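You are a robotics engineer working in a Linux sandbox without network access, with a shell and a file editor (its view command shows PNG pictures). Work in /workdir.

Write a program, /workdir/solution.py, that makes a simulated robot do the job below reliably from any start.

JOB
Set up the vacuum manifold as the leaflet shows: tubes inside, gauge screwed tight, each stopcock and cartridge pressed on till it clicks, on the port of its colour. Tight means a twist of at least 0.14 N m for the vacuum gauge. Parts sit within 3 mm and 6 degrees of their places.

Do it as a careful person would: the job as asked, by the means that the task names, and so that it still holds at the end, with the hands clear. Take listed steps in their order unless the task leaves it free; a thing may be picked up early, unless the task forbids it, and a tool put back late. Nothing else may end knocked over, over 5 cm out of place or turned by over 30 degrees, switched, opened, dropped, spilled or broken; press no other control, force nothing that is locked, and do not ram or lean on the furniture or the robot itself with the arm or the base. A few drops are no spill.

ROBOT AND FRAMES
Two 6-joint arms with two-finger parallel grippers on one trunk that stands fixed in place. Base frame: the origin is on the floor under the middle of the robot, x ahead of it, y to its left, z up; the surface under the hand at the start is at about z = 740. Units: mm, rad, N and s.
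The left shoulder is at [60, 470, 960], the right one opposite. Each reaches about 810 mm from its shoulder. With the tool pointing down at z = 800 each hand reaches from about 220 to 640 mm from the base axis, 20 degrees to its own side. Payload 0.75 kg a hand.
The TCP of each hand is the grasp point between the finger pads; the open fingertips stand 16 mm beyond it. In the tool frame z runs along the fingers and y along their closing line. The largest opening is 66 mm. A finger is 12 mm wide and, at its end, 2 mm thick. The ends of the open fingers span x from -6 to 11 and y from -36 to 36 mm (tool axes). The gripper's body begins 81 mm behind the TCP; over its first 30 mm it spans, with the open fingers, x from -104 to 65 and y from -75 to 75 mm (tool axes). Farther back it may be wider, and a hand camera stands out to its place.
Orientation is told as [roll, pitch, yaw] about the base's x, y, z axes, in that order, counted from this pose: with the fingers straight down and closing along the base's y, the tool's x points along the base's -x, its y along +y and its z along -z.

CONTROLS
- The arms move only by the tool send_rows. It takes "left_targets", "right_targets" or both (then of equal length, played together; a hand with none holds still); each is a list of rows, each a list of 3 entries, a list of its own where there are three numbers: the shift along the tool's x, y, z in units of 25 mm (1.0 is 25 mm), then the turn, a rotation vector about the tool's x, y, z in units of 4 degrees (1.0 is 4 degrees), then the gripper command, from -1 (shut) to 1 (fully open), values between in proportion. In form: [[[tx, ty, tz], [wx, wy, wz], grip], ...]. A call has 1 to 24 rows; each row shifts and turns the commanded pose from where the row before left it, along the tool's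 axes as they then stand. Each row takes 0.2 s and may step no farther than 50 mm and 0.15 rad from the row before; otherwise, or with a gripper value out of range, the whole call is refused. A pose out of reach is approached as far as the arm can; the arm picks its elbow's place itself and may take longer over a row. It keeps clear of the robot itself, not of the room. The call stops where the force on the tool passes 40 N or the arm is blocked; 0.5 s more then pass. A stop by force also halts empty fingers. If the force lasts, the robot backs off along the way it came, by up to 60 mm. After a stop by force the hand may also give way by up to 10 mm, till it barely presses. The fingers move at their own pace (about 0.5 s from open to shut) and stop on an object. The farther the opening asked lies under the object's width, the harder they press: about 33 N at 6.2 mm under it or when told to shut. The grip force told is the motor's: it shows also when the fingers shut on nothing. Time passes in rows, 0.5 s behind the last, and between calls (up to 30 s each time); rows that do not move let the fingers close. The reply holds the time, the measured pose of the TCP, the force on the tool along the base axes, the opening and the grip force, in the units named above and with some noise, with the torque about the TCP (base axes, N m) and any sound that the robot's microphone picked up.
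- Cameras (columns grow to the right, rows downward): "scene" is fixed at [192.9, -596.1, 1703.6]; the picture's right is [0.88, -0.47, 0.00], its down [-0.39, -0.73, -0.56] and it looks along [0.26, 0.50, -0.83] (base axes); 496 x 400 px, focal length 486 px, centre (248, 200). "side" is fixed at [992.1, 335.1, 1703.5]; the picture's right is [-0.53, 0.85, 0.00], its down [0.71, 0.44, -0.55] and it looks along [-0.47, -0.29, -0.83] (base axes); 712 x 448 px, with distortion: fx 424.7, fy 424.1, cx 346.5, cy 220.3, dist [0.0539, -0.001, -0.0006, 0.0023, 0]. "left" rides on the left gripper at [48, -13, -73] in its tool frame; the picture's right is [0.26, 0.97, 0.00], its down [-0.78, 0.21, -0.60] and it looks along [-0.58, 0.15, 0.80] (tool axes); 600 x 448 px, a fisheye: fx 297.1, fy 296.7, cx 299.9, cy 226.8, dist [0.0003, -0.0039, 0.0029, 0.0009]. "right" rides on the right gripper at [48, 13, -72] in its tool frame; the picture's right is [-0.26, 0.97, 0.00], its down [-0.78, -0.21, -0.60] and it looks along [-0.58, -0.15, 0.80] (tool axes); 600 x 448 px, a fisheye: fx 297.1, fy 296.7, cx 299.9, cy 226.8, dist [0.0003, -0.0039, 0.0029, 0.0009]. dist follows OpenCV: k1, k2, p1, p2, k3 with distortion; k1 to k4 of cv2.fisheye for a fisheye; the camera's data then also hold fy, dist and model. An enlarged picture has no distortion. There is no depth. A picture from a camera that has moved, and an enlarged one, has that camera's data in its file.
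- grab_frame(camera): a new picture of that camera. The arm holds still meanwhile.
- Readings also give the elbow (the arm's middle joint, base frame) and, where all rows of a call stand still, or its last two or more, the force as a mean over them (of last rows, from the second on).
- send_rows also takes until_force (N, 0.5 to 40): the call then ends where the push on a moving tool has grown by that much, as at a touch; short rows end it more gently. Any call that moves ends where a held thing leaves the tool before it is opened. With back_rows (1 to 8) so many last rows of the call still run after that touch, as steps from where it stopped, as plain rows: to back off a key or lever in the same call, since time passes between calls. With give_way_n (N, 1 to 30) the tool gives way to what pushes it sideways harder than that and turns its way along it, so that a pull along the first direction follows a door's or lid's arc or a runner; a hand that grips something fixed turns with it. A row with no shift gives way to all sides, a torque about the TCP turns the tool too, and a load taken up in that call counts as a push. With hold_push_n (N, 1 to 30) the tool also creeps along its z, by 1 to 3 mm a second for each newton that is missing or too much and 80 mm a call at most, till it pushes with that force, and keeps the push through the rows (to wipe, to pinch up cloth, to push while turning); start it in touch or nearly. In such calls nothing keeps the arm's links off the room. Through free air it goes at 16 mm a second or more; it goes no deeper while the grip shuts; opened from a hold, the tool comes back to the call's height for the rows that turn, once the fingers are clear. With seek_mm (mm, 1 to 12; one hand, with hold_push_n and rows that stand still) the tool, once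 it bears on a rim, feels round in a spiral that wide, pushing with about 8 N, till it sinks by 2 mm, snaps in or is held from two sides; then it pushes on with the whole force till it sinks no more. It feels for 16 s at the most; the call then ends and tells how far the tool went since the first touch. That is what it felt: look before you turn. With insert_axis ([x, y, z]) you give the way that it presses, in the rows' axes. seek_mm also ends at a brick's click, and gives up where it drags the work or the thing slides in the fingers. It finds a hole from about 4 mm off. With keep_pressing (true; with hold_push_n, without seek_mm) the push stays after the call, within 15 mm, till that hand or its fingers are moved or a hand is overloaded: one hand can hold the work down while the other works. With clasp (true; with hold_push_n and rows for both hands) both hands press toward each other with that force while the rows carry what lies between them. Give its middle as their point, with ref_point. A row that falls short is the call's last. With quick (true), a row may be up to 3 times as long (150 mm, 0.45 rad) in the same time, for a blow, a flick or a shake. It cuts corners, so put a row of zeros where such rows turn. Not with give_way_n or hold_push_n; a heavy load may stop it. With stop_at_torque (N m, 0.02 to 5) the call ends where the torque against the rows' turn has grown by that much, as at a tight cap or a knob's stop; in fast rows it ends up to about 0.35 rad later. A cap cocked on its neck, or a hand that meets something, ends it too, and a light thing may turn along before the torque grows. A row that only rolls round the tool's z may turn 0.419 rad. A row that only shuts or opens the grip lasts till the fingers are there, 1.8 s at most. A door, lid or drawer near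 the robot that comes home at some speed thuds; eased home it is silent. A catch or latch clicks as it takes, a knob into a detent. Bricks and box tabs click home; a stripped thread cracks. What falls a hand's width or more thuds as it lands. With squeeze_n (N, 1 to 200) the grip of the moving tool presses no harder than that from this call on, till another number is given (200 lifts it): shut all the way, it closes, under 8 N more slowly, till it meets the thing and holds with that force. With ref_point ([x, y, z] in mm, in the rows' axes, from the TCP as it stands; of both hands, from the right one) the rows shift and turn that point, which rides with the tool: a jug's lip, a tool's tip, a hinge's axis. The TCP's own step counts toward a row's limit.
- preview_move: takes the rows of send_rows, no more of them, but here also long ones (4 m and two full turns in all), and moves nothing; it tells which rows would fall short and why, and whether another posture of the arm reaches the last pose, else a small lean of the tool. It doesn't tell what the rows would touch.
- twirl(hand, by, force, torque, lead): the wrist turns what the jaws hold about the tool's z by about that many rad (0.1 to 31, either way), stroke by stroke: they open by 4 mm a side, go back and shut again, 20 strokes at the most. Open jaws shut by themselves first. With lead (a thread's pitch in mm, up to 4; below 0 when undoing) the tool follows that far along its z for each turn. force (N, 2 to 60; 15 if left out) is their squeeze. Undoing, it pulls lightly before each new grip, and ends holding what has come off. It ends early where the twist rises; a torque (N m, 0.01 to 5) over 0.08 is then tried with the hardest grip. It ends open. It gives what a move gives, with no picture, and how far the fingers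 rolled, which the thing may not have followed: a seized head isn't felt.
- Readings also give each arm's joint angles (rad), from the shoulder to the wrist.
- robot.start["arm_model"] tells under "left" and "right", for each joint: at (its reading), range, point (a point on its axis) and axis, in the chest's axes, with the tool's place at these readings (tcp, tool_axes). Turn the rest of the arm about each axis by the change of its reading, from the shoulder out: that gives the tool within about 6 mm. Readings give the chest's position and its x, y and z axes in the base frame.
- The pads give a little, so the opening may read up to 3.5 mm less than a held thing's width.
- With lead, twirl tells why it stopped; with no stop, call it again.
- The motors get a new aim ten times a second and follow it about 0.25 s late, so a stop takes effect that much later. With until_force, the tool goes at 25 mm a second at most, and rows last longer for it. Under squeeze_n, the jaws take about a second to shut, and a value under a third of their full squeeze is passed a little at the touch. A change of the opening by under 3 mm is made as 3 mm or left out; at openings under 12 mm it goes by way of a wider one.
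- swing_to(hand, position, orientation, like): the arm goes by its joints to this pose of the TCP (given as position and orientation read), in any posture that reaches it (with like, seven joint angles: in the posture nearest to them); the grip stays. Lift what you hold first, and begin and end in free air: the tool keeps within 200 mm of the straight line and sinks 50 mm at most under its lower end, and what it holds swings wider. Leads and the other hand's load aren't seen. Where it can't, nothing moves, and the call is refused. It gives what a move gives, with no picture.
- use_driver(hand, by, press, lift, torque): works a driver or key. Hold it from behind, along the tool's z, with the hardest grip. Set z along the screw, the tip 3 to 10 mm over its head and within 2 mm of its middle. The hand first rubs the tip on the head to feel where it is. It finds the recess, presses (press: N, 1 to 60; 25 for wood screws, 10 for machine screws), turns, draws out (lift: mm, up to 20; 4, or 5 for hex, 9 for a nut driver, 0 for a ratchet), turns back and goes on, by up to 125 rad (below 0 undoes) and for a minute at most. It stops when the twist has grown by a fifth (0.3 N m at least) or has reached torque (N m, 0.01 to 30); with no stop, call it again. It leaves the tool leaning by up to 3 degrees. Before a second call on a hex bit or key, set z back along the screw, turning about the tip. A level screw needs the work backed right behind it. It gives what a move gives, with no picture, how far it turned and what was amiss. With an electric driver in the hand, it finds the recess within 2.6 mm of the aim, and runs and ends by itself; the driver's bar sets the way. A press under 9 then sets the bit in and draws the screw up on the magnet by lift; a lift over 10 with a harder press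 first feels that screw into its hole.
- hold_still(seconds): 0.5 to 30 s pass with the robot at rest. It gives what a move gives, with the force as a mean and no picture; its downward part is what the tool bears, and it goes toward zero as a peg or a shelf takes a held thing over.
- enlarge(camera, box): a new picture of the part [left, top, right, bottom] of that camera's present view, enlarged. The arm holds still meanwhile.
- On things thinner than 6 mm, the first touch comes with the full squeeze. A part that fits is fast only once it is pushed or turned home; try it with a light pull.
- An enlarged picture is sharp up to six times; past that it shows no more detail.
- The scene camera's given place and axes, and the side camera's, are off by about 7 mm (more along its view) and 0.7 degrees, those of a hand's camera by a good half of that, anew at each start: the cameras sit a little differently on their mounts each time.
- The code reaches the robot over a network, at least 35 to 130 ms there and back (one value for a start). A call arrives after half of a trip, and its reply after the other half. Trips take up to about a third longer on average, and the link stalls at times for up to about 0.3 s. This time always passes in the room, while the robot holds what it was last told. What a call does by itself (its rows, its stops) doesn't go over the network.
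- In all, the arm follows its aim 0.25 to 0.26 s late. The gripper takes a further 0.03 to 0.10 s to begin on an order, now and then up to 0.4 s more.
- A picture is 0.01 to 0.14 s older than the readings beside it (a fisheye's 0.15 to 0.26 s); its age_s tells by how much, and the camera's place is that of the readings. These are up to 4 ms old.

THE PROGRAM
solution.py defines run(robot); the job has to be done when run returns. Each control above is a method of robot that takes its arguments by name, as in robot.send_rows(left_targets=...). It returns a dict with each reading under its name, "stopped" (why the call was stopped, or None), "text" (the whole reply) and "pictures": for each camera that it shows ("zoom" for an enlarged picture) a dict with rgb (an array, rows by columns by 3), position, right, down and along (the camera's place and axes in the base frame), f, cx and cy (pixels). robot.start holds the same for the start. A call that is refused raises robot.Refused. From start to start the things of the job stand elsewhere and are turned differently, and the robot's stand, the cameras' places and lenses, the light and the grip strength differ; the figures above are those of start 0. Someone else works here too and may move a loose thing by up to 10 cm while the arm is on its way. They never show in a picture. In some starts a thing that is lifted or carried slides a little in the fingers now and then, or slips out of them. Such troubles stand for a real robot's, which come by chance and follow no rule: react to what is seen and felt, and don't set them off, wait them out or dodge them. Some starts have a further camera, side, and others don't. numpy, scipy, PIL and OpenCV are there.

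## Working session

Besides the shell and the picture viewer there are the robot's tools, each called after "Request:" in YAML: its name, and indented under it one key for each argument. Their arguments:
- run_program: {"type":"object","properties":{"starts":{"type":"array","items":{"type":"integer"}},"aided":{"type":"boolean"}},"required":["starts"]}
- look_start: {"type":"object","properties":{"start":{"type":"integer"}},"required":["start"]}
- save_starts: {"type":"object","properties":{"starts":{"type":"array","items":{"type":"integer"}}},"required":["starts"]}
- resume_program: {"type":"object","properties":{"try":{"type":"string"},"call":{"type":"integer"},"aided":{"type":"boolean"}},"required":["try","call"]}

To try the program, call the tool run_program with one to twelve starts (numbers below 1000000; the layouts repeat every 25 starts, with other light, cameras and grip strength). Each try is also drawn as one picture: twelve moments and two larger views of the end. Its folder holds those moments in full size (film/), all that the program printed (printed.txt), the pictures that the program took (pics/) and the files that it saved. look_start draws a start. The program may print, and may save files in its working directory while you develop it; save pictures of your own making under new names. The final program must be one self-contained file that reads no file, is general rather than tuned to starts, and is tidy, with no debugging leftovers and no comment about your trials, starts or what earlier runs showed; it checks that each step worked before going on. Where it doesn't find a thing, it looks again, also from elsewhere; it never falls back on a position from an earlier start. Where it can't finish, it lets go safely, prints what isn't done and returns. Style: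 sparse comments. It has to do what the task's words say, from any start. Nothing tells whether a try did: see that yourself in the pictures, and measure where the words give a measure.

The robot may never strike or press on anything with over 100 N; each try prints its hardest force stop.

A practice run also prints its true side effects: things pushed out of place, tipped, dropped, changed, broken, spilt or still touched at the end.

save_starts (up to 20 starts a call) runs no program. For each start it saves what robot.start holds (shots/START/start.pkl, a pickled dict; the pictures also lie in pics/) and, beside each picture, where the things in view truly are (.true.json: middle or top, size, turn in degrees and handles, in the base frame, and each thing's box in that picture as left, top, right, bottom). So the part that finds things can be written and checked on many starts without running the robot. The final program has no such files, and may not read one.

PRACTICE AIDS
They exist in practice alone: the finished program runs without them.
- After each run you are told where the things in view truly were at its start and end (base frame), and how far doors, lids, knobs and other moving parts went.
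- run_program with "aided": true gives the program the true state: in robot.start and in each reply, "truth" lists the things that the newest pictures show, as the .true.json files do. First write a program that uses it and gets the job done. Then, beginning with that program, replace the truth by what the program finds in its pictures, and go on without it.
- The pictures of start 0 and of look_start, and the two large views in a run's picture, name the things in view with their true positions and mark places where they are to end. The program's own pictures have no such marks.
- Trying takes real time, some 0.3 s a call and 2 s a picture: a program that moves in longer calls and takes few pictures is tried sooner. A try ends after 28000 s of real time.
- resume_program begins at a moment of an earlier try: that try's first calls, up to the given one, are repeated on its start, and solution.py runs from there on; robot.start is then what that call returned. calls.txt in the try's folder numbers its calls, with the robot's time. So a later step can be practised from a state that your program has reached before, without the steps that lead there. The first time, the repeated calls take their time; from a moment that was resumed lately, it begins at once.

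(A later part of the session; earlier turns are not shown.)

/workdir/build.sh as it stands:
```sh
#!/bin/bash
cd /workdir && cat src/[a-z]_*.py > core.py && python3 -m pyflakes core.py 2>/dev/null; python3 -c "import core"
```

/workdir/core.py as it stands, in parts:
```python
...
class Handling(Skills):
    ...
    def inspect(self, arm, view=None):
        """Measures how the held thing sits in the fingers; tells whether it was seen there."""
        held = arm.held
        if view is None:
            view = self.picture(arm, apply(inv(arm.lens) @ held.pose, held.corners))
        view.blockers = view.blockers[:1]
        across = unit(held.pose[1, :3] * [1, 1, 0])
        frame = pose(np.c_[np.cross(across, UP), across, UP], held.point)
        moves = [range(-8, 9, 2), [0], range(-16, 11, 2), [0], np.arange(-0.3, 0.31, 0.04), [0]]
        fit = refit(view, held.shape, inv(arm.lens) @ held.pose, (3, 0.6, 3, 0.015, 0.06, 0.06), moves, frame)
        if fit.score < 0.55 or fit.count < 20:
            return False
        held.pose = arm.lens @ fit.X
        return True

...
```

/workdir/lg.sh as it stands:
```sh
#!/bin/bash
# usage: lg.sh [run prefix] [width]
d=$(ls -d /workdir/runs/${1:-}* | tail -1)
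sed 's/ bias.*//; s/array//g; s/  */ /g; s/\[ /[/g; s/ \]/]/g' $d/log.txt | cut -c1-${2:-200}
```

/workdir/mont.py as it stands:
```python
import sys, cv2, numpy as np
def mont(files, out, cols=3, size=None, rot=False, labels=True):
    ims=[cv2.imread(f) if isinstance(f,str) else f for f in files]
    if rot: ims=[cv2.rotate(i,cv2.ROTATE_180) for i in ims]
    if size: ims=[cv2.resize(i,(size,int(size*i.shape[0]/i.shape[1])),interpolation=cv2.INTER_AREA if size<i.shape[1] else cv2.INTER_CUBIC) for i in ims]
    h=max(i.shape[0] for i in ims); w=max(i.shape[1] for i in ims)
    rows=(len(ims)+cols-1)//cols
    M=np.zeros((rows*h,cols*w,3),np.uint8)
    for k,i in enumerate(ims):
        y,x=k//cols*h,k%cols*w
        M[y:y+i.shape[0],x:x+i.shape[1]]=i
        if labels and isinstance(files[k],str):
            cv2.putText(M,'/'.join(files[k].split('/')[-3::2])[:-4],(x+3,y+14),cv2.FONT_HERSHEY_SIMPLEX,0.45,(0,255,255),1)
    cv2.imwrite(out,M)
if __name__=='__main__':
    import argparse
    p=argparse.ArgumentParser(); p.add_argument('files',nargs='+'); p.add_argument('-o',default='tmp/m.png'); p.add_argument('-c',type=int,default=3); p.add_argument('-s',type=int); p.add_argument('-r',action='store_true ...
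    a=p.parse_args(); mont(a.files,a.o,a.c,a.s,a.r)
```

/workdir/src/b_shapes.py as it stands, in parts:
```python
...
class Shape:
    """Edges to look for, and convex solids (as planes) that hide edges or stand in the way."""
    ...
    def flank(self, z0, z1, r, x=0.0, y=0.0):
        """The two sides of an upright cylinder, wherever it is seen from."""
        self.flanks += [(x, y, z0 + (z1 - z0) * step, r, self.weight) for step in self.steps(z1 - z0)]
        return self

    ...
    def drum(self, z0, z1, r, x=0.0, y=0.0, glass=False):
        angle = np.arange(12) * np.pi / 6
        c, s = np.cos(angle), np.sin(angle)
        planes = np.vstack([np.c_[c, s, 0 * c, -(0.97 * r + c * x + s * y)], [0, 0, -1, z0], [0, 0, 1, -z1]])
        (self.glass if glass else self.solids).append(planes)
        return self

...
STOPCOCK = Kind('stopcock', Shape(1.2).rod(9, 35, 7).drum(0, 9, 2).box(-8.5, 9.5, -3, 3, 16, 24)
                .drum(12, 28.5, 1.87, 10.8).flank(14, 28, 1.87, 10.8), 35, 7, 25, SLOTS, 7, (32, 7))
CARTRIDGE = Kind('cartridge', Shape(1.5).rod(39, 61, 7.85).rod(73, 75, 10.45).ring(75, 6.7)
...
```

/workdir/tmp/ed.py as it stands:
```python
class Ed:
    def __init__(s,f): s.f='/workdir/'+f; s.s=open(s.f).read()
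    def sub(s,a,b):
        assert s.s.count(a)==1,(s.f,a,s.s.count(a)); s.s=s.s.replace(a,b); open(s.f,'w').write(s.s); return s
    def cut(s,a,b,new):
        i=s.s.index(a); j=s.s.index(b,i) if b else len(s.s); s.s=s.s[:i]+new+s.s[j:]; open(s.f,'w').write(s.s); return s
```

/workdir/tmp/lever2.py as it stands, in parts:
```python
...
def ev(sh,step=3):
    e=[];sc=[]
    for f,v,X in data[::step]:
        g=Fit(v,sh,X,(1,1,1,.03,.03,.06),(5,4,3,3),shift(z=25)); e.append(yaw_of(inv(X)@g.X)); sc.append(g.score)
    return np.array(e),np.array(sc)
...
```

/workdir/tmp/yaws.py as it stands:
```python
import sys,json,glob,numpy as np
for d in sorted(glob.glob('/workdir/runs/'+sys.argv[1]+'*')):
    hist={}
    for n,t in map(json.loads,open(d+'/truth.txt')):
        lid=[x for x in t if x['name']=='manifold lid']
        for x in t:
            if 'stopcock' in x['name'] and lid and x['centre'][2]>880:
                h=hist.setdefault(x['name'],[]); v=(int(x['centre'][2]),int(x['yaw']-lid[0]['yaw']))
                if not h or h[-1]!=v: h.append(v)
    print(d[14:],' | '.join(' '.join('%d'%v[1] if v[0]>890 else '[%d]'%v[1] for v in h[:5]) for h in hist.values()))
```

```bash
cd /workdir && cat > tmp/lever3.py <<'EOF'
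import sys; sys.path.insert(0,'/workdir/tmp')
from lever2 import *
print(len(data))
def ck(r,x,z0=14,z1=28):
    return Shape(1.2).rod(9,35,7).drum(0,9,2).box(-8.5,9.5,-3,3,16,24).drum(12,28.5,r,x).flank(z0,z1,r,x)
for r,x in itertools.product((1.87,1.95,2.05,2.15),(10.4,10.8,11.2)):
    e,s=ev(ck(r,x),2); print(r,x,'mean %.2f sd %.2f max %.1f sc %.3f'%(e.mean(),e.std(),np.abs(e).max(),s.mean()))
EOF
python3 tmp/lever3.py
```

```text
90
1.87 10.4 mean 0.04 sd 0.66 max 1.3 sc 0.789
1.87 10.8 mean -0.11 sd 0.56 max 1.1 sc 0.788
1.87 11.2 mean -0.38 sd 0.89 max 2.3 sc 0.768
1.95 10.4 mean -0.05 sd 0.55 max 1.8 sc 0.822
1.95 10.8 mean -0.34 sd 0.56 max 1.3 sc 0.797
1.95 11.2 mean -0.63 sd 0.86 max 2.3 sc 0.758
2.05 10.4 mean 0.16 sd 0.66 max 2.5 sc 0.893
2.05 10.8 mean -0.55 sd 0.77 max 1.9 sc 0.886
2.05 11.2 mean -0.46 sd 0.73 max 2.2 sc 0.771
2.15 10.4 mean 0.23 sd 0.61 max 2.1 sc 0.808
2.15 10.8 mean -0.34 sd 0.59 max 1.9 sc 0.808
2.15 11.2 mean -0.45 sd 0.81 max 2.4 sc 0.763
```

```bash
cd /workdir && for r in 026_start7 026_start10; do ./lg.sh $r 150 | sed -n '/===== put_cock:0/,/===== put_cartridge:0/p' | grep -E "=====|lower to|press" ; done; python3 tmp/yaws.py 026
```

```text
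[291] ===== put_cock:0
[312] lower to 5.0 push 0 got [0.6 0.6 5.5] [0. 0. -0.2] F [-1.5 -3.3 -1.2] gap 12.5
[313] lower to 0 push 2.5 got [0.8 -0.3 1.3] [0.1 -0. -0.1] F [-5. -11.8 0.2] gap 12.5
[315] press True h -0.0 [-3.1 -6.5 -2.4]
[318] ===== put_cock:1
[337] lower to 5.0 push 0 got [-0.3 -1. 5.1] [-0.3 -0.1 0.1] F [-4. -6.9 -3.7] gap 12.5
[338] lower to 0 push 2.5 got [-0.4 -0.2 1.5] [-0.2 0.1 -0.1] F [4.6 8.8 7.9] gap 12.5
[339] press True h 0.5 [2.8 3.5 0.3]
[342] ===== put_cock:2
[360] lower to 5.0 push 0 got [-0.4 -0.8 5.5] [-0.1 0.2 0.] F [0.4 2.2 -0.6] gap 12.5
[361] lower to 0 push 2.5 got [-0.3 -0.3 0.8] [-0.1 0.1 -0.1] F [5.4 7. 6.6] gap 12.5
[363] press True h -0.4 [-0.5 -0.4 -0.1]
[366] ===== put_cock:3
[383] lower to 5.0 push 0 got [-0.6 -0.2 5.7] [-0.1 0.1 -0.] F [6.2 7.7 1.4] gap 12.5
[384] lower to 0 push 2.5 got [0.1 -0.3 0.2] [-0. -0.1 0.1] F [3. 2.9 4.8] gap 12.5
[386] press True h -1.0 [0.5 1.3 -1.6]
[389] ===== put_cock:4
[407] lower to 5.0 push 0 got [-0.8 -0.1 5.8] [-0.1 0. 0.3] F [0.9 1.1 0.5] gap 12.5
[408] lower to 0 push 2.5 got [-0.7 0.4 0.6] [-0. 0.1 0.2] F [-2.8 -3.5 2.5] gap 12.5
[410] press True h -0.4 [-3.5 -5.4 -4.1]
[413] ===== put_cartridge:0
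[326] ===== put_cock:0
[347] lower to 5.0 push 0 got [-1.6 -1.4 7.9] [-0.2 0.4 0.2] F [2.5 3.4 0.4] gap 12.9
[348] lower to 0 push 2.5 got [-1.1 -0.5 0.9] [0. 0.4 0.1] F [3.1 6.8 5.5] gap 12.5
[350] press True h -1.0 [-3.3 -7.9 -3.6]
[353] ===== put_cock:1
[371] lower to 5.0 push 0 got [-0.5 -0.2 6.] [-0.2 0.1 -0.3] F [0.8 3. 1.] gap 12.5
[372] lower to 0 push 2.5 got [-0.4 -0.2 1.3] [-0.2 0.1 -0.2] F [-2.6 -6. 1.7] gap 12.5
[373] press True h 0.0 [-0.4 -4.5 -3.1]
[376] ===== put_cock:2
[396] lower to 5.0 push 0 got [0.8 -0.3 5.7] [0.1 -0.1 -0.2] F [-5.1 -9.6 -4.2] gap 12.9
[397] lower to 0 push 2.5 got [0.6 -0. 1.1] [0.2 -0. -0.1] F [-5.8 -9.7 -0.2] gap 12.9
[398] press True h -0.1 [-1.2 -0.9 -1.4]
[401] ===== put_cock:3
[419] lower to 5.0 push 0 got [0.9 0.1 5.5] [0.2 -0.1 0.] F [-0.3 1.8 0.3] gap 12.9
[420] lower to 0 push 2.5 got [0.3 -0. 0.6] [0.2 -0. 0.] F [-0.9 -1.3 3.7] gap 12.9
[422] press True h -0.5 [-4.5 -5.5 -3.9]
[425] ===== put_cock:4
[443] lower to 5.0 push 0 got [-0.3 -0.1 5.2] [-0. -0. 0.1] F [4.6 5.4 1.1] gap 12.5
[444] lower to 0 push 2.5 got [-0.3 0. 0.7] [-0.1 -0. -0.] F [0.7 -0.8 3.5] gap 12.5
[445] press True h -0.4 [2.7 3. 1.7]
[448] ===== put_cartridge:0
026_start10 2 2 [5] | 1 0 [0] | 2 2 2 [2] | 2 2 2 [2] | [0]
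026_start11 2 2 [2] | 2 2 [2] | 2 2 2 [1] | 2 2 [2] | [2]
026_start3 0 -1 [-1] | 0 0 0 [0] | 0 0 [0] | 2 2 2 [2] | [0]
026_start7 1 1 0 0 [0] | 0 0 0 [0] [-1] | -4 -6 [-6] [-7] [-6] | 1 0 0 [0] [1] | [2]
026_start8 0 0 [0] | 0 0 [-1] | 0 0 [-1] [0] [-1] | 1 0 [0] | [0]
026_start9 0 0 0 [0] | 3 3 [2] | 2 3 [4] [3] | 2 3 [3] [2] | [0]
```

```bash
cd /workdir && cp -r src tmp/src_v3 && PYTHONPATH=tmp python3 - <<'EOF'
from ed import Ed
Ed('src/b_shapes.py').sub(".drum(12, 28.5, 1.87, 10.8).flank(14, 28, 1.87, 10.8)",".drum(12, 28.5, 2.05, 10.55).flank(14, 28, 2.05, 10.55)")
Ed('src/g_handling.py').sub("(3, 0.6, 3, 0.015, 0.06, 0.06)","(3, 0.6, 3, 0.015, 0.06, 0.015)")
EOF
./build.sh; cp core.py solution.py; sed -n 1,5p solution.py
```

```text
"""Sets up the vacuum manifold: carrier, tubes, lid, gauge, stopcocks, cartridges.

Things are found by fitting their edges to the hand cameras' pictures, and the same fits calibrate the arms.
Lengths are in mm, poses are 4 x 4 matrices, headings and tilts are in degrees.
"""
```

Request:
run_program:
  starts: [0,2,4,12,5,6]

```text
start 0: the program ran to its end; ended at 1201 s after 582 calls; force stops 0; side effects: none; picture: runs/027_start0/film.png
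truly, at the start (base frame, mm): manifold tank middle [463.0, 67.0, 793.0], turned -68.0 degrees; tube carrier middle [404.0, 356.0, 786.0], turned -118.0 degrees; manifold lid middle [621.0, 362.0, 763.0], turned -88.0 degrees; collection tube middle [682.0, -258.0, 787.0], turned -104.0 degrees; collection tube middle [672.0, -297.0, 787.0], turned -104.0 degrees; collection tube middle [663.0, -336.0, 787.0], turned -104.0 degrees; collection tube middle [653.0, -375.0, 787.0], turned -104.0 degrees; collection tube middle [643.0, -414.0, 787.0], turned -104.0 degrees; red stopcock middle [357.0, -212.0, 764.0], turned -98.0 degrees; red cartridge middle [558.0, -243.0, 782.0], turned -89.0 degrees; yellow stopcock middle [346.0, -292.0, 764.0], turned -98.0 degrees; yellow cartridge middle [556.0, -123.0, 782.0], turned -89.0 degrees; green stopcock middle [368.0, -133.0, 764.0], turned -98.0 degrees; green cartridge middle [558.0, -283.0, 782.0], turned -89.0 degrees; blue stopcock middle [362.0, -173.0, 764.0], turned -98.0 degrees; blue cartridge middle [557.0, -203.0, 782.0], turned -89.0 degrees
truly, at the end (base frame, mm): manifold tank middle [317.0, 52.0, 793.0], turned -80.0 degrees; tube carrier middle [317.0, 51.0, 794.0], turned -80.0 degrees; manifold lid middle [319.0, 51.0, 855.0], turned -80.0 degrees; collection tube middle [309.0, 9.0, 794.0], turned 10.0 degrees; collection tube middle [303.0, 44.0, 794.0], turned -110.0 degrees; collection tube middle [298.0, 78.0, 794.0], turned -9.0 degrees; collection tube middle [291.0, 112.0, 794.0], turned -31.0 degrees; collection tube middle [285.0, 147.0, 794.0], turned -31.0 degrees; red stopcock middle [287.0, 145.0, 887.0], turned -79.0 degrees; red cartridge middle [286.0, 147.0, 933.0], turned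 -103.0 degrees; yellow stopcock middle [293.0, 110.0, 887.0], turned -80.0 degrees; yellow cartridge middle [292.0, 112.0, 933.0], turned -110.0 degrees; green stopcock middle [299.0, 76.0, 887.0], turned -82.0 degrees; green cartridge middle [299.0, 78.0, 933.0], turned -20.0 degrees; blue stopcock middle [305.0, 42.0, 887.0], turned -81.0 degrees; blue cartridge middle [305.0, 43.0, 933.0], turned -70.0 degrees

start 2: the program ran to its end; ended at 1193 s after 565 calls; force stops 0; side effects: none; picture: runs/027_start2/film.png
truly, at the start (base frame, mm): manifold tank middle [473.0, 26.0, 793.0], turned -81.0 degrees; tube carrier middle [389.0, 352.0, 786.0], turned -68.0 degrees; manifold lid middle [635.0, 360.0, 763.0], turned -90.0 degrees; collection tube middle [690.0, -227.0, 787.0], turned -101.0 degrees; collection tube middle [682.0, -266.0, 787.0], turned -101.0 degrees; collection tube middle [674.0, -306.0, 787.0], turned -101.0 degrees; collection tube middle [666.0, -345.0, 787.0], turned -101.0 degrees; collection tube middle [658.0, -384.0, 787.0], turned -101.0 degrees; red stopcock middle [396.0, -243.0, 764.0], turned -79.0 degrees; red cartridge middle [575.0, -374.0, 782.0], turned -85.0 degrees; yellow stopcock middle [411.0, -321.0, 764.0], turned -79.0 degrees; yellow cartridge middle [566.0, -255.0, 782.0], turned -85.0 degrees; green stopcock middle [381.0, -164.0, 764.0], turned -79.0 degrees; green cartridge middle [579.0, -414.0, 782.0], turned -85.0 degrees; blue stopcock middle [388.0, -204.0, 764.0], turned -79.0 degrees; blue cartridge middle [572.0, -334.0, 782.0], turned -85.0 degrees
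truly, at the end (base frame, mm): manifold tank middle [317.0, 21.0, 793.0], turned -80.0 degrees; tube carrier middle [318.0, 21.0, 794.0], turned -80.0 degrees; manifold lid middle [317.0, 20.0, 855.0], turned -80.0 degrees; collection tube middle [310.0, -22.0, 794.0], turned 11.0 degrees; collection tube middle [304.0, 13.0, 794.0], turned -109.0 degrees; collection tube middle [297.0, 47.0, 794.0], turned -9.0 degrees; collection tube middle [291.0, 83.0, 794.0], turned -9.0 degrees; collection tube middle [285.0, 117.0, 794.0], turned 33.0 degrees; red stopcock middle [285.0, 114.0, 887.0], turned -66.0 degrees; red cartridge middle [284.0, 116.0, 933.0], turned -108.0 degrees; yellow stopcock middle [291.0, 80.0, 887.0], turned -79.0 degrees; yellow cartridge middle [290.0, 82.0, 933.0], turned 9.0 degrees; green stopcock middle [297.0, 45.0, 887.0], turned -80.0 degrees; green cartridge middle [297.0, 47.0, 933.0], turned 4.0 degrees; blue stopcock middle [303.0, 11.0, 887.0], turned -79.0 degrees; blue cartridge middle [304.0, 12.0, 933.0], turned -60.0 degrees

start 4: the program ran to its end; ended at 1222 s after 575 calls; force stops 0; side effects: none; picture: runs/027_start4/film.png
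truly, at the start (base frame, mm): manifold tank middle [470.0, 56.0, 793.0], turned -76.0 degrees; tube carrier middle [424.0, 378.0, 786.0], turned -103.0 degrees; manifold lid middle [619.0, 350.0, 763.0], turned -88.0 degrees; collection tube middle [633.0, -251.0, 787.0], turned -88.0 degrees; collection tube middle [634.0, -291.0, 787.0], turned -88.0 degrees; collection tube middle [636.0, -331.0, 787.0], turned -88.0 degrees; collection tube middle [637.0, -371.0, 787.0], turned -88.0 degrees; collection tube middle [638.0, -411.0, 787.0], turned -88.0 degrees; red stopcock middle [347.0, -275.0, 764.0], turned -102.0 degrees; red cartridge middle [548.0, -361.0, 782.0], turned -89.0 degrees; yellow stopcock middle [330.0, -353.0, 764.0], turned -102.0 degrees; yellow cartridge middle [545.0, -241.0, 782.0], turned -89.0 degrees; green stopcock middle [364.0, -197.0, 764.0], turned -102.0 degrees; green cartridge middle [549.0, -401.0, 782.0], turned -89.0 degrees; blue stopcock middle [355.0, -236.0, 764.0], turned -102.0 degrees; blue cartridge middle [547.0, -321.0, 782.0], turned -89.0 degrees
truly, at the end (base frame, mm): manifold tank middle [326.0, 22.0, 793.0], turned -75.0 degrees; tube carrier middle [327.0, 22.0, 794.0], turned -75.0 degrees; manifold lid middle [326.0, 22.0, 855.0], turned -75.0 degrees; collection tube middle [323.0, -21.0, 794.0], turned -77.0 degrees; collection tube middle [313.0, 14.0, 794.0], turned -106.0 degrees; collection tube middle [305.0, 48.0, 794.0], turned -2.0 degrees; collection tube middle [297.0, 81.0, 794.0], turned -62.0 degrees; collection tube middle [287.0, 115.0, 794.0], turned -16.0 degrees; red stopcock middle [285.0, 113.0, 887.0], turned -76.0 degrees; red cartridge middle [285.0, 115.0, 933.0],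 turned -115.0 degrees; yellow stopcock middle [295.0, 79.0, 887.0], turned -75.0 degrees; yellow cartridge middle [294.0, 81.0, 933.0], turned 4.0 degrees; green stopcock middle [304.0, 46.0, 887.0], turned -74.0 degrees; green cartridge middle [303.0, 47.0, 933.0], turned -46.0 degrees; blue stopcock middle [313.0, 12.0, 887.0], turned -75.0 degrees; blue cartridge middle [312.0, 13.0, 933.0], turned -75.0 degrees

start 12: the program ran to its end; ended at 1143 s after 544 calls; force stops 0; side effects: none; picture: runs/027_start12/film.png
truly, at the start (base frame, mm): manifold tank middle [479.0, 62.0, 793.0], turned -100.0 degrees; tube carrier middle [445.0, 390.0, 786.0], turned -69.0 degrees; manifold lid middle [630.0, 371.0, 763.0], turned -91.0 degrees; collection tube middle [661.0, -169.0, 787.0], turned -88.0 degrees; collection tube middle [662.0, -209.0, 787.0], turned -88.0 degrees; collection tube middle [664.0, -249.0, 787.0], turned -88.0 degrees; collection tube middle [666.0, -289.0, 787.0], turned -88.0 degrees; collection tube middle [667.0, -329.0, 787.0], turned -88.0 degrees; red stopcock middle [393.0, -216.0, 764.0], turned -86.0 degrees; red cartridge middle [556.0, -273.0, 782.0], turned -98.0 degrees; yellow stopcock middle [399.0, -296.0, 764.0], turned -86.0 degrees; yellow cartridge middle [572.0, -154.0, 782.0], turned -98.0 degrees; green stopcock middle [388.0, -136.0, 764.0], turned -86.0 degrees; green cartridge middle [551.0, -312.0, 782.0], turned -98.0 degrees; blue stopcock middle [390.0, -176.0, 764.0], turned -86.0 degrees; blue cartridge middle [562.0, -233.0, 782.0], turned -98.0 degrees
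truly, at the end (base frame, mm): manifold tank middle [326.0, 43.0, 793.0], turned -74.0 degrees; tube carrier middle [326.0, 43.0, 794.0], turned -74.0 degrees; manifold lid middle [327.0, 43.0, 855.0], turned -75.0 degrees; collection tube middle [324.0, 0.0, 794.0], turned 16.0 degrees; collection tube middle [314.0, 34.0, 794.0], turned -94.0 degrees; collection tube middle [304.0, 68.0, 794.0], turned 5.0 degrees; collection tube middle [294.0, 101.0, 794.0], turned 37.0 degrees; collection tube middle [285.0, 136.0, 794.0], turned -15.0 degrees; red stopcock middle [287.0, 134.0, 887.0], turned -75.0 degrees; red cartridge middle [286.0, 135.0, 933.0], turned -114.0 degrees; yellow stopcock middle [296.0, 100.0, 887.0], turned -75.0 degrees; yellow cartridge middle [295.0, 102.0, 933.0], turned -115.0 degrees; green stopcock middle [305.0, 66.0, 887.0], turned -74.0 degrees; green cartridge middle [306.0, 67.0, 933.0], turned -55.0 degrees; blue stopcock middle [314.0, 32.0, 887.0], turned -75.0 degrees; blue cartridge middle [314.0, 34.0, 933.0], turned -75.0 degrees

start 5: the program ran to its end; ended at 1237 s after 592 calls; force stops 0; side effects: none; picture: runs/027_start5/film.png
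truly, at the start (base frame, mm): manifold tank middle [485.0, 64.0, 793.0], turned -88.0 degrees; tube carrier middle [430.0, 339.0, 786.0], turned -67.0 degrees; manifold lid middle [627.0, 363.0, 763.0], turned -91.0 degrees; collection tube middle [687.0, -268.0, 787.0], turned -107.0 degrees; collection tube middle [675.0, -306.0, 787.0], turned -107.0 degrees; collection tube middle [663.0, -344.0, 787.0], turned -107.0 degrees; collection tube middle [651.0, -382.0, 787.0], turned -107.0 degrees; collection tube middle [640.0, -420.0, 787.0], turned -107.0 degrees; red stopcock middle [426.0, -266.0, 764.0], turned -111.0 degrees; red cartridge middle [548.0, -380.0, 782.0], turned -93.0 degrees; yellow stopcock middle [397.0, -341.0, 764.0], turned -111.0 degrees; yellow cartridge middle [554.0, -260.0, 782.0], turned -93.0 degrees; green stopcock middle [455.0, -191.0, 764.0], turned -111.0 degrees; green cartridge middle [546.0, -420.0, 782.0], turned -93.0 degrees; blue stopcock middle [440.0, -229.0, 764.0], turned -111.0 degrees; blue cartridge middle [550.0, -340.0, 782.0], turned -93.0 degrees
truly, at the end (base frame, mm): manifold tank middle [316.0, 11.0, 793.0], turned -89.0 degrees; tube carrier middle [317.0, 10.0, 794.0], turned -90.0 degrees; manifold lid middle [316.0, 10.0, 855.0], turned -89.0 degrees; collection tube middle [303.0, -30.0, 794.0], turned -15.0 degrees; collection tube middle [302.0, 4.0, 794.0], turned -119.0 degrees; collection tube middle [302.0, 40.0, 794.0], turned 9.0 degrees; collection tube middle [302.0, 75.0, 794.0], turned -5.0 degrees; collection tube middle [302.0, 110.0, 794.0], turned -40.0 degrees; red stopcock middle [300.0, 108.0, 887.0], turned -89.0 degrees; red cartridge middle [300.0, 110.0, 933.0],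 turned -110.0 degrees; yellow stopcock middle [300.0, 73.0, 887.0], turned -89.0 degrees; yellow cartridge middle [301.0, 75.0, 933.0], turned -97.0 degrees; green stopcock middle [301.0, 38.0, 887.0], turned -89.0 degrees; green cartridge middle [301.0, 40.0, 933.0], turned 0.0 degrees; blue stopcock middle [301.0, 3.0, 887.0], turned -89.0 degrees; blue cartridge middle [301.0, 5.0, 933.0], turned -80.0 degrees

start 6: the program ran to its end; ended at 83 s after 47 calls; force stops 0; side effects: none; picture: runs/027_start6/film.png
truly, at the start (base frame, mm): manifold tank middle [513.0, 50.0, 793.0], turned -95.0 degrees; tube carrier middle [493.0, 382.0, 786.0], turned -92.0 degrees; manifold lid middle [626.0, 377.0, 763.0], turned -92.0 degrees; collection tube middle [632.0, -212.0, 787.0], turned -84.0 degrees; collection tube middle [636.0, -252.0, 787.0], turned -84.0 degrees; collection tube middle [640.0, -292.0, 787.0], turned -84.0 degrees; collection tube middle [644.0, -332.0, 787.0], turned -84.0 degrees; collection tube middle [648.0, -371.0, 787.0], turned -84.0 degrees; red stopcock middle [367.0, -256.0, 764.0], turned -109.0 degrees; red cartridge middle [562.0, -323.0, 782.0], turned -87.0 degrees; yellow stopcock middle [340.0, -332.0, 764.0], turned -109.0 degrees; yellow cartridge middle [557.0, -203.0, 782.0], turned -87.0 degrees; green stopcock middle [393.0, -181.0, 764.0], turned -109.0 degrees; green cartridge middle [564.0, -363.0, 782.0], turned -87.0 degrees; blue stopcock middle [380.0, -218.0, 764.0], turned -109.0 degrees; blue cartridge middle [560.0, -283.0, 782.0], turned -87.0 degrees
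truly, at the end (base frame, mm): manifold tank middle [513.0, 50.0, 793.0], turned -95.0 degrees; tube carrier middle [493.0, 382.0, 786.0], turned -92.0 degrees; manifold lid middle [626.0, 377.0, 763.0], turned -92.0 degrees; collection tube middle [632.0, -212.0, 787.0], turned -84.0 degrees; collection tube middle [636.0, -252.0, 787.0], turned -84.0 degrees; collection tube middle [640.0, -292.0, 787.0], turned -84.0 degrees; collection tube middle [644.0, -332.0, 787.0], turned -84.0 degrees; collection tube middle [648.0, -371.0, 787.0], turned -84.0 degrees; red stopcock middle [367.0, -256.0, 764.0], turned -109.0 degrees; red cartridge middle [562.0, -323.0, 782.0], turned -87.0 degrees; yellow stopcock middle [340.0, -332.0, 764.0], turned -109.0 degrees; yellow cartridge middle [557.0, -203.0, 782.0], turned -87.0 degrees; green stopcock middle [393.0, -181.0, 764.0], turned -109.0 degrees; green cartridge middle [564.0, -363.0, 782.0], turned -87.0 degrees; blue stopcock middle [380.0, -218.0, 764.0], turned -109.0 degrees; blue cartridge middle [560.0, -283.0, 782.0], turned -87.0 degrees
Not done: prepare the tube rack is not seen well
```

```bash
cd /workdir && ls runs/027_start6/pics | grep png | tr '\n' ' '; cat runs/027_start6/calls.txt | cut -c1-60 | tail -28; grep -n "snap" runs/027_start2/calls.txt | head -3; sed -n 1,3p runs/027_start2/calls.txt | cut -c1-300
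```

```text
000_left.png 000_right.png 000_scene.png 000_side.png 006_zoom.png 008_left.png 011_left.png 013_left.png 016_zoom.png 018_zoom.png 021_zoom.png 025_zoom.png 027_right.png 030_zoom.png 032_zoom.png 035_zoom.png 036_right.png 038_zoom.png 039_right.png 042_zoom.png 043_right.png 046_zoom.png 047_right.png 050_zoom.png 051_right.png 053_zoom.png 054_right.png 057_zoom.png 058_right.png 20 39.2 s enlarge
21 40.7 s send_rows
22 40.8 s grab_frame
23 46.3 s send_rows
24 46.4 s enlarge
25 49.8 s send_rows
26 49.9 s enlarge
27 54.2 s send_rows
28 54.3 s enlarge
29 55.2 s grab_frame
30 58.5 s send_rows
31 58.6 s enlarge
32 59.6 s grab_frame
33 63.0 s send_rows
34 63.1 s enlarge
35 64.1 s grab_frame
36 67.5 s send_rows
37 67.6 s enlarge
38 68.6 s grab_frame
39 72.9 s send_rows
40 73.0 s enlarge
41 74.0 s grab_frame
42 77.8 s send_rows
43 77.9 s enlarge
44 78.8 s grab_frame
45 82.1 s send_rows
46 82.3 s enlarge
47 83.1 s grab_frame
1 2.2 s swing_to
2 3.4 s swing_to
3 5.2 s send_rows
```

```bash
cd /workdir/runs/027_start6/pics && python3 /workdir/mont.py 027_right.png 035_zoom.png 036_right.png 038_zoom.png 039_right.png 043_right.png -o /workdir/tmp/a.png -c 3 -s 450
```

```text
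(no output)
```

View /workdir/tmp/a.png

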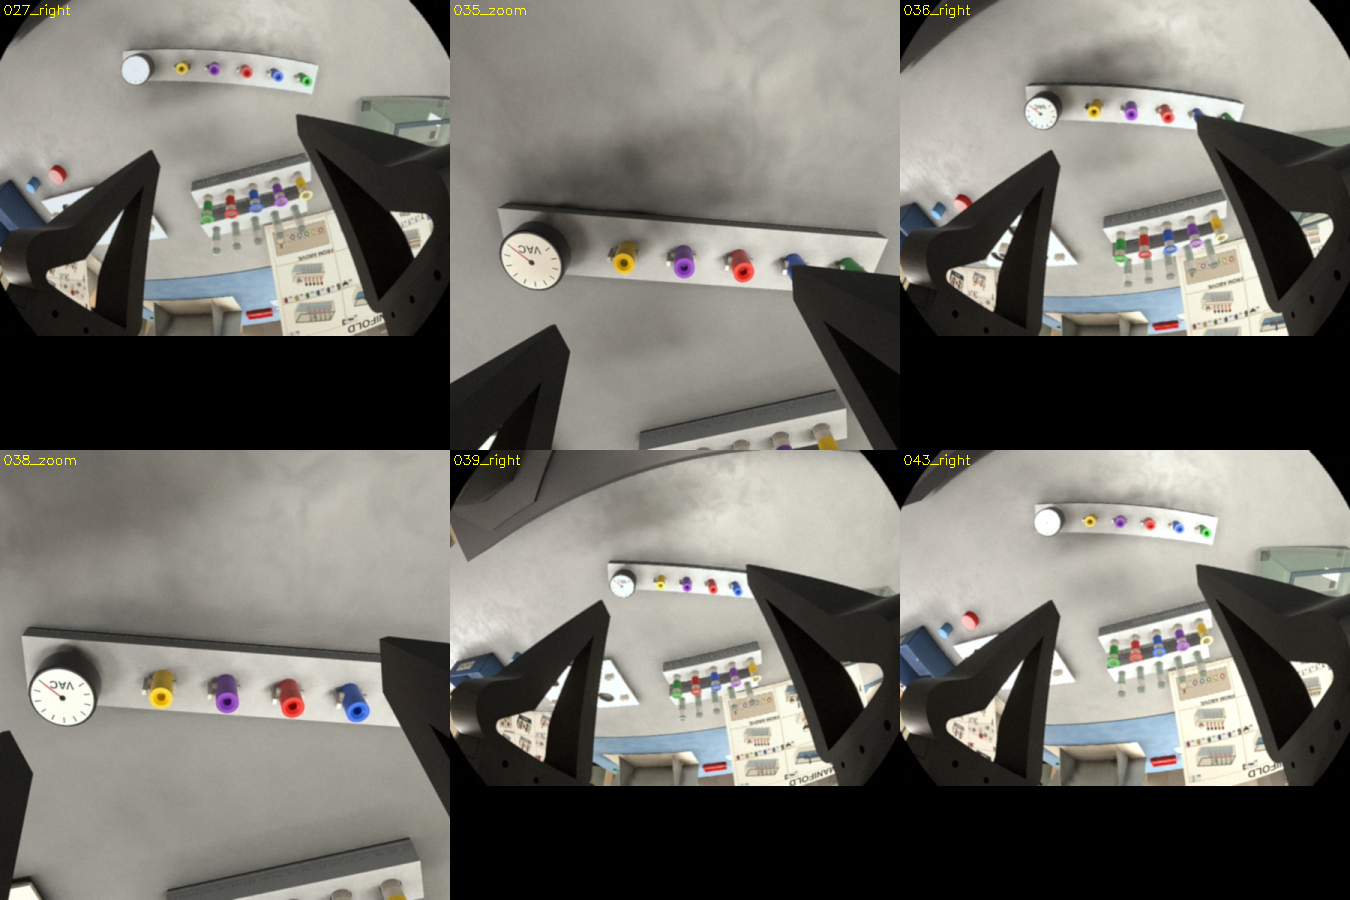

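```bash
cd /workdir/runs/027_start2 && ls pics | grep png | sed -n '135,175p' | tr '\n' ' '; sed -n '290,335p' calls.txt | tr '\n' ';'
```

```text
524_zoom.png 531_zoom.png 533_zoom.png 534_zoom.png 536_zoom.png 537_zoom.png 548_zoom.png 551_zoom.png 556_zoom.png 559_zoom.png 560_zoom.png 562_zoom.png 563_zoom.png 574_zoom.png 577_zoom.png 582_zoom.png 585_zoom.png 586_zoom.png 588_zoom.png 589_zoom.png 599_zoom.png 602_zoom.png 605_zoom.png 607_zoom.png 608_zoom.png 610_zoom.png 611_zoom.png 620_zoom.png 290 625.8 s send_rows;291 629.5 s send_rows;292 633.3 s send_rows;293 637.1 s send_rows;294 639.1 s send_rows;295 644.5 s send_rows;296 648.7 s send_rows;297 651.9 s send_rows;298 655.7 s send_rows;299 659.5 s send_rows;300 663.3 s send_rows;301 667.1 s send_rows;302 669.0 s send_rows;303 670.8 s send_rows;304 672.8 s send_rows;305 675.4 s send_rows;306 678.8 s send_rows;307 678.9 s enlarge;308 684.6 s send_rows;309 687.6 s send_rows;310 687.7 s enlarge;311 690.0 s send_rows;312 692.0 s send_rows;313 692.1 s enlarge;314 694.1 s send_rows;315 696.1 s send_rows;316 698.1 s send_rows;317 698.2 s enlarge;318 703.9 s send_rows;319 706.3 s send_rows;320 706.3 s enlarge;321 706.7 s enlarge;322 709.1 s send_rows;323 709.2 s enlarge;324 709.6 s enlarge;325 711.4 s send_rows;326 713.2 s send_rows;327 715.0 s send_rows;328 718.4 s send_rows;329 721.8 s send_rows;330 723.6 s send_rows;331 725.6 s send_rows;332 728.6 s send_rows;333 734.1 s send_rows;334 737.9 s send_rows;335 737.9 s enlarge;
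```

```bash
cd /workdir/runs/027_start2/pics && ls | grep png | awk -F_ '$1>335 && $1<400' | tr '\n' ' '; python3 /workdir/mont.py $(ls | grep png | awk -F_ '$1>338 && $1<395' | head -12) -o /workdir/tmp/a.png -c 4 -s 380
```

```text
353_zoom.png 356_zoom.png 359_zoom.png 363_zoom.png 367_zoom.png 368_zoom.png 370_zoom.png 371_zoom.png 382_zoom.png 385_zoom.png 392_zoom.png 395_zoom.png 396_zoom.png 398_zoom.png 399_zoom.png 
```

View /workdir/tmp/a.png

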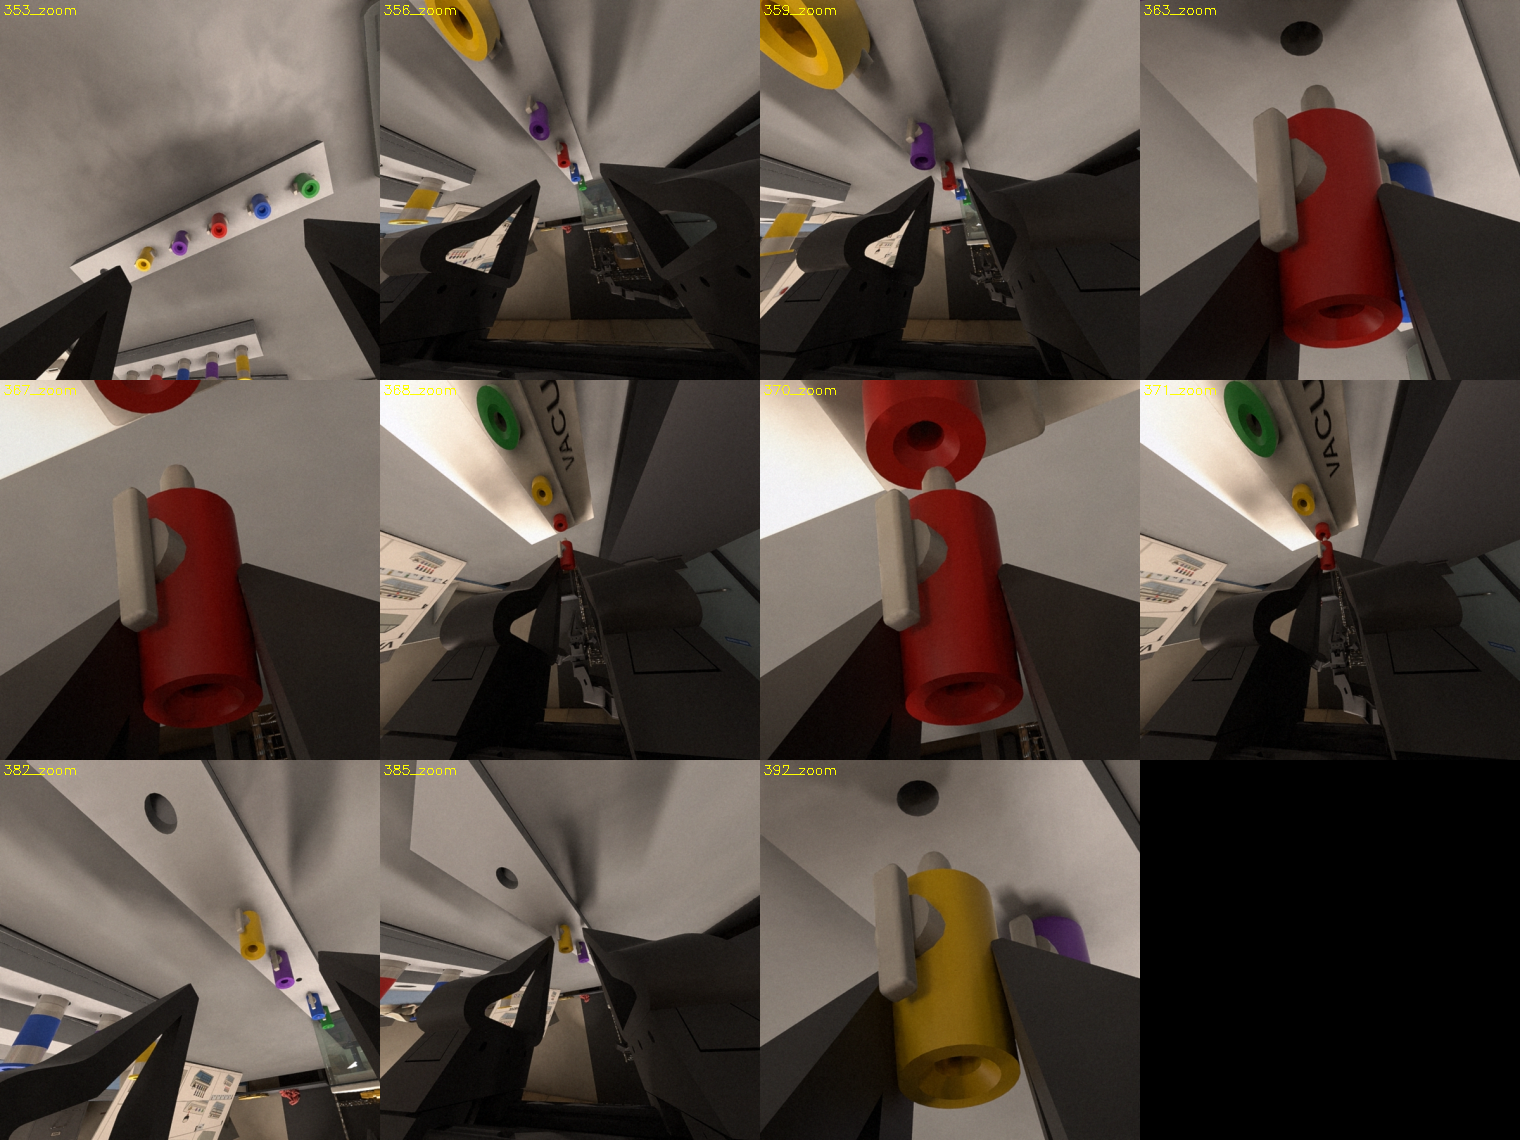

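```bash
cd /workdir/runs/027_start2/pics && ls | grep png | awk -F_ '$1>394 && $1<520' | tr '\n' ' '; python3 /workdir/mont.py 396_zoom.png 398_zoom.png 399_zoom.png $(ls | grep png | awk -F_ '$1>470 && $1<515' | tail -6) -o /workdir/tmp/a.png -c 3 -s 480
```

```text
395_zoom.png 396_zoom.png 398_zoom.png 399_zoom.png 413_zoom.png 416_zoom.png 419_zoom.png 422_zoom.png 423_zoom.png 425_zoom.png 426_zoom.png 440_zoom.png 443_zoom.png 447_zoom.png 450_zoom.png 451_zoom.png 453_zoom.png 454_zoom.png 465_zoom.png 468_zoom.png 472_zoom.png 475_zoom.png 476_zoom.png 478_zoom.png 479_zoom.png 490_zoom.png 493_zoom.png 496_zoom.png 502_zoom.png 505_zoom.png 506_zoom.png 508_zoom.png 509_zoom.png 
```

View /workdir/tmp/a.png

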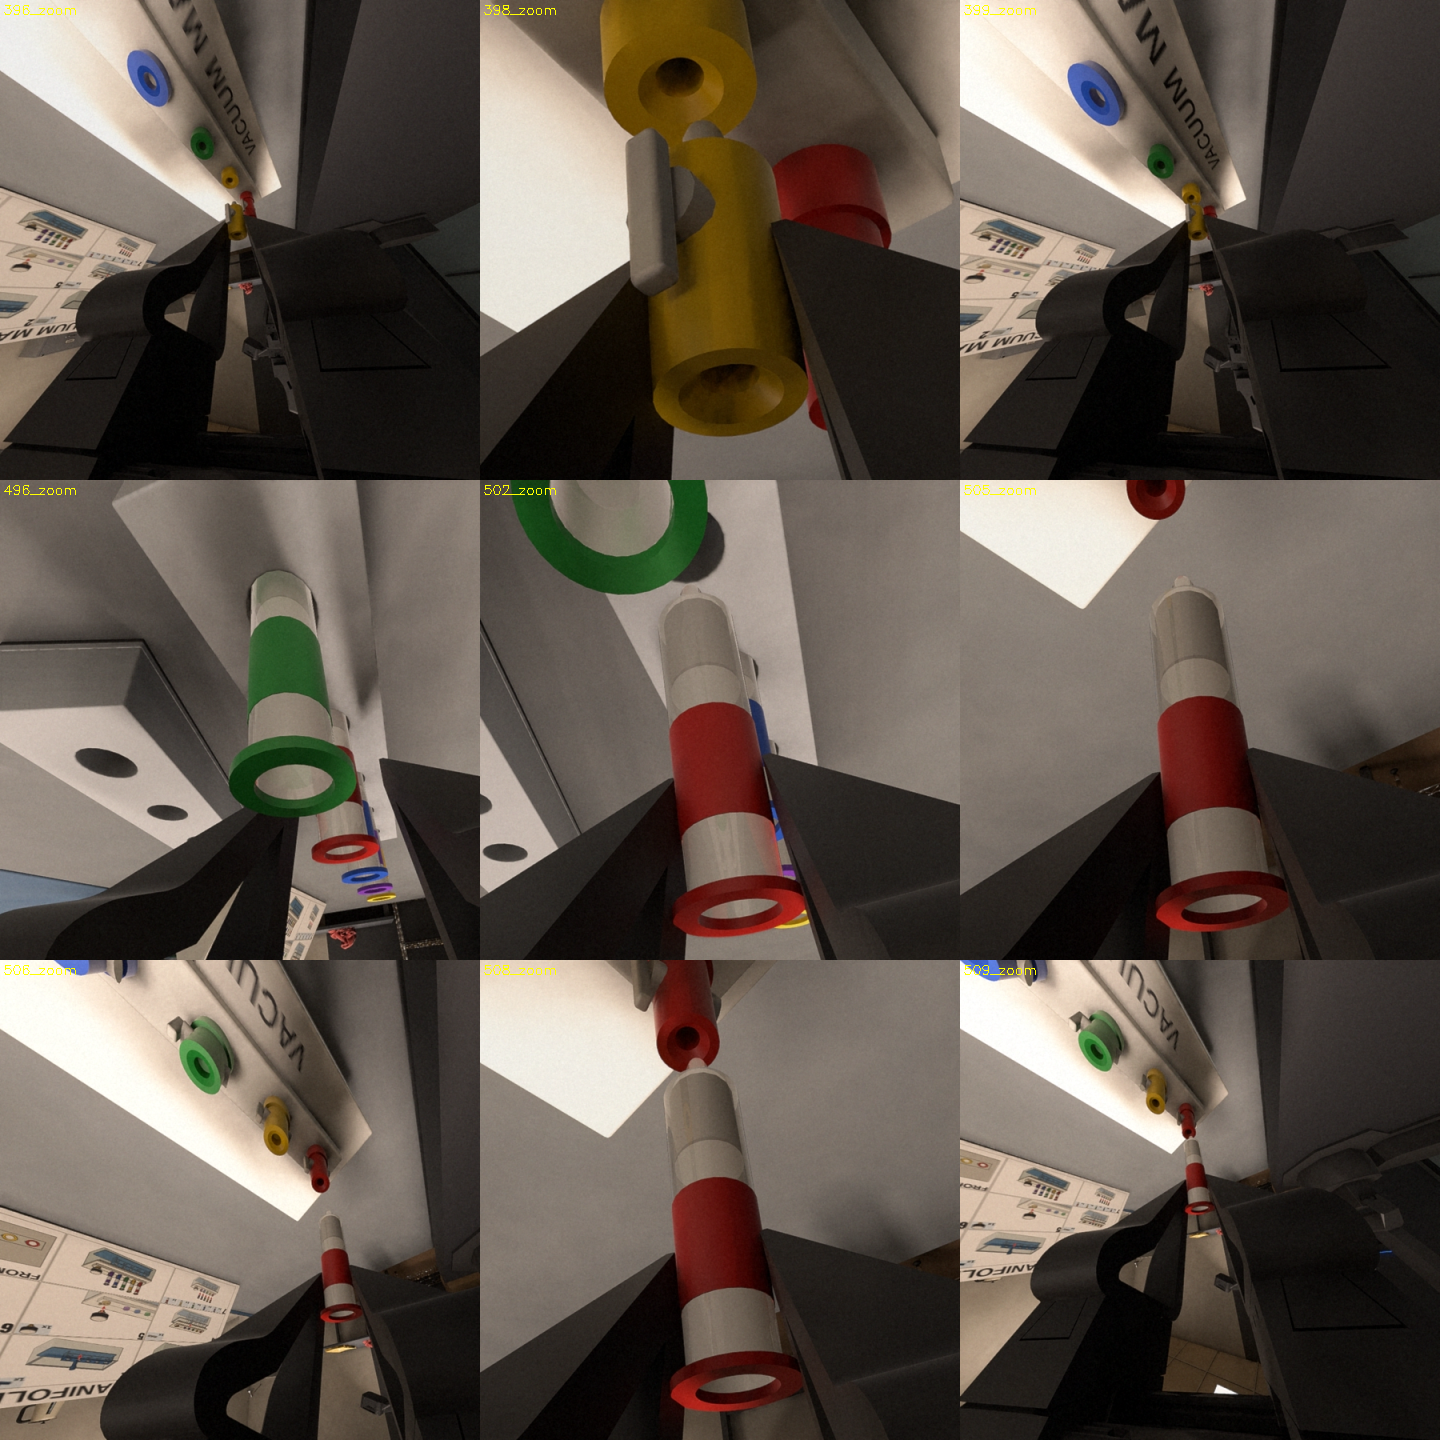

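```bash
cd /workdir && cp core.py tmp/fallback_027.py && cat > solution.py <<'EOF'
import numpy as np
from scipy.spatial.transform import Rotation
def run(robot):
    def show(tag):
        r=robot.enlarge(camera='right',box=[200,60,400,260])
        print(tag,[(t['name'][:8],t['centre'],t['yaw'],t['tilt']) for t in r['truth'] if t['name'] in('red stopcock','manifold lid')])
    show('after press')
    r=robot.hold_still(seconds=0.5)
    R=Rotation.from_euler('xyz',r['right_orientation']).as_matrix()@np.diag([-1.,1,-1])
    ax=R.T@[0,0,1]
    for k in range(4):
        r=robot.send_rows(right_targets=[[[0,0,0],list(ax*-0.25),-1]]*4+[[[0,0,0],[0,0,0],-1]]*2,ref_point=[0,0,12])
        print(r['right_orientation'],r['right_wrist_torque'],r['right_finger_gap'],r['text'][:0], 'pop' in r['text'])
        show(k)
EOF
```

```text
(no output)
```

Request:
resume_program:
  try: "027_start2"
  call: 329
  aided: true

```text
start 2: the program ran to its end; ended at 730 s after 10 calls; force stops 0; side effects: sp cock red is still touched; picture: runs/028_start2/film.png
truly, at the start (base frame, mm): manifold tank middle [473.0, 26.0, 793.0], turned -81.0 degrees; tube carrier middle [389.0, 352.0, 786.0], turned -68.0 degrees; manifold lid middle [635.0, 360.0, 763.0], turned -90.0 degrees; collection tube middle [690.0, -227.0, 787.0], turned -101.0 degrees; collection tube middle [682.0, -266.0, 787.0], turned -101.0 degrees; collection tube middle [674.0, -306.0, 787.0], turned -101.0 degrees; collection tube middle [666.0, -345.0, 787.0], turned -101.0 degrees; collection tube middle [658.0, -384.0, 787.0], turned -101.0 degrees; red stopcock middle [396.0, -243.0, 764.0], turned -79.0 degrees; red cartridge middle [575.0, -374.0, 782.0], turned -85.0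 degrees; yellow stopcock middle [411.0, -321.0, 764.0], turned -79.0 degrees; yellow cartridge middle [566.0, -255.0, 782.0], turned -85.0 degrees; green stopcock middle [381.0, -164.0, 764.0], turned -79.0 degrees; green cartridge middle [579.0, -414.0, 782.0], turned -85.0 degrees; blue stopcock middle [388.0, -204.0, 764.0], turned -79.0 degrees; blue cartridge middle [572.0, -334.0, 782.0], turned -85.0 degrees
truly, at the end (base frame, mm): manifold tank middle [317.0, 21.0, 793.0], turned -80.0 degrees; tube carrier middle [318.0, 21.0, 794.0], turned -80.0 degrees; manifold lid middle [317.0, 21.0, 855.0], turned -80.0 degrees; collection tube middle [310.0, -22.0, 794.0], turned 11.0 degrees; collection tube middle [304.0, 13.0, 794.0], turned -109.0 degrees; collection tube middle [297.0, 47.0, 794.0], turned -9.0 degrees; collection tube middle [291.0, 83.0, 794.0], turned -9.0 degrees; collection tube middle [285.0, 117.0, 794.0], turned 33.0 degrees; red stopcock middle [285.0, 115.0, 887.0], turned -69.0 degrees; red cartridge middle [575.0, -374.0, 782.0], turned -85.0 degrees; yellow stopcock middle [410.0, -322.0, 764.0], turned -78.0 degrees; yellow cartridge middle [566.0, -255.0, 782.0], turned -85.0 degrees; green stopcock middle [378.0, -165.0, 764.0], turned -79.0 degrees; green cartridge middle [579.0, -414.0, 782.0], turned -85.0 degrees; blue stopcock middle [386.0, -204.0, 764.0], turned -78.0 degrees; blue cartridge middle [572.0, -334.0, 782.0], turned -85.0 degrees
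after press [('manifold', [316.0, 20.0, 855.0], -80.0, 0), ('red stop', [285.0, 114.0, 887.0], -67.0, 0)]
[-0.04, -0.534, 1.541] [-0.38, 0.32, 0.19] 12.5  False
0 [('manifold', [317.0, 21.0, 855.0], -80.0, 0), ('red stop', [285.0, 115.0, 887.0], -67.0, 0)]
[-0.045, -0.531, 1.473] [-0.32, 0.35, 0.27] 12.8  False
1 [('manifold', [317.0, 21.0, 855.0], -80.0, 0), ('red stop', [285.0, 115.0, 887.0], -67.0, 0)]
[-0.054, -0.539, 1.41] [-0.28, 0.38, 0.39] 13.0  False
2 [('manifold', [317.0, 21.0, 855.0], -80.0, 0), ('red stop', [285.0, 115.0, 887.0], -68.0, 1)]
[-0.061, -0.541, 1.358] [0.34, 0.26, 0.62] 13.2  False
3 [('manifold', [317.0, 21.0, 855.0], -80.0, 0), ('red stop', [285.0, 115.0, 887.0], -69.0, 1)]
```

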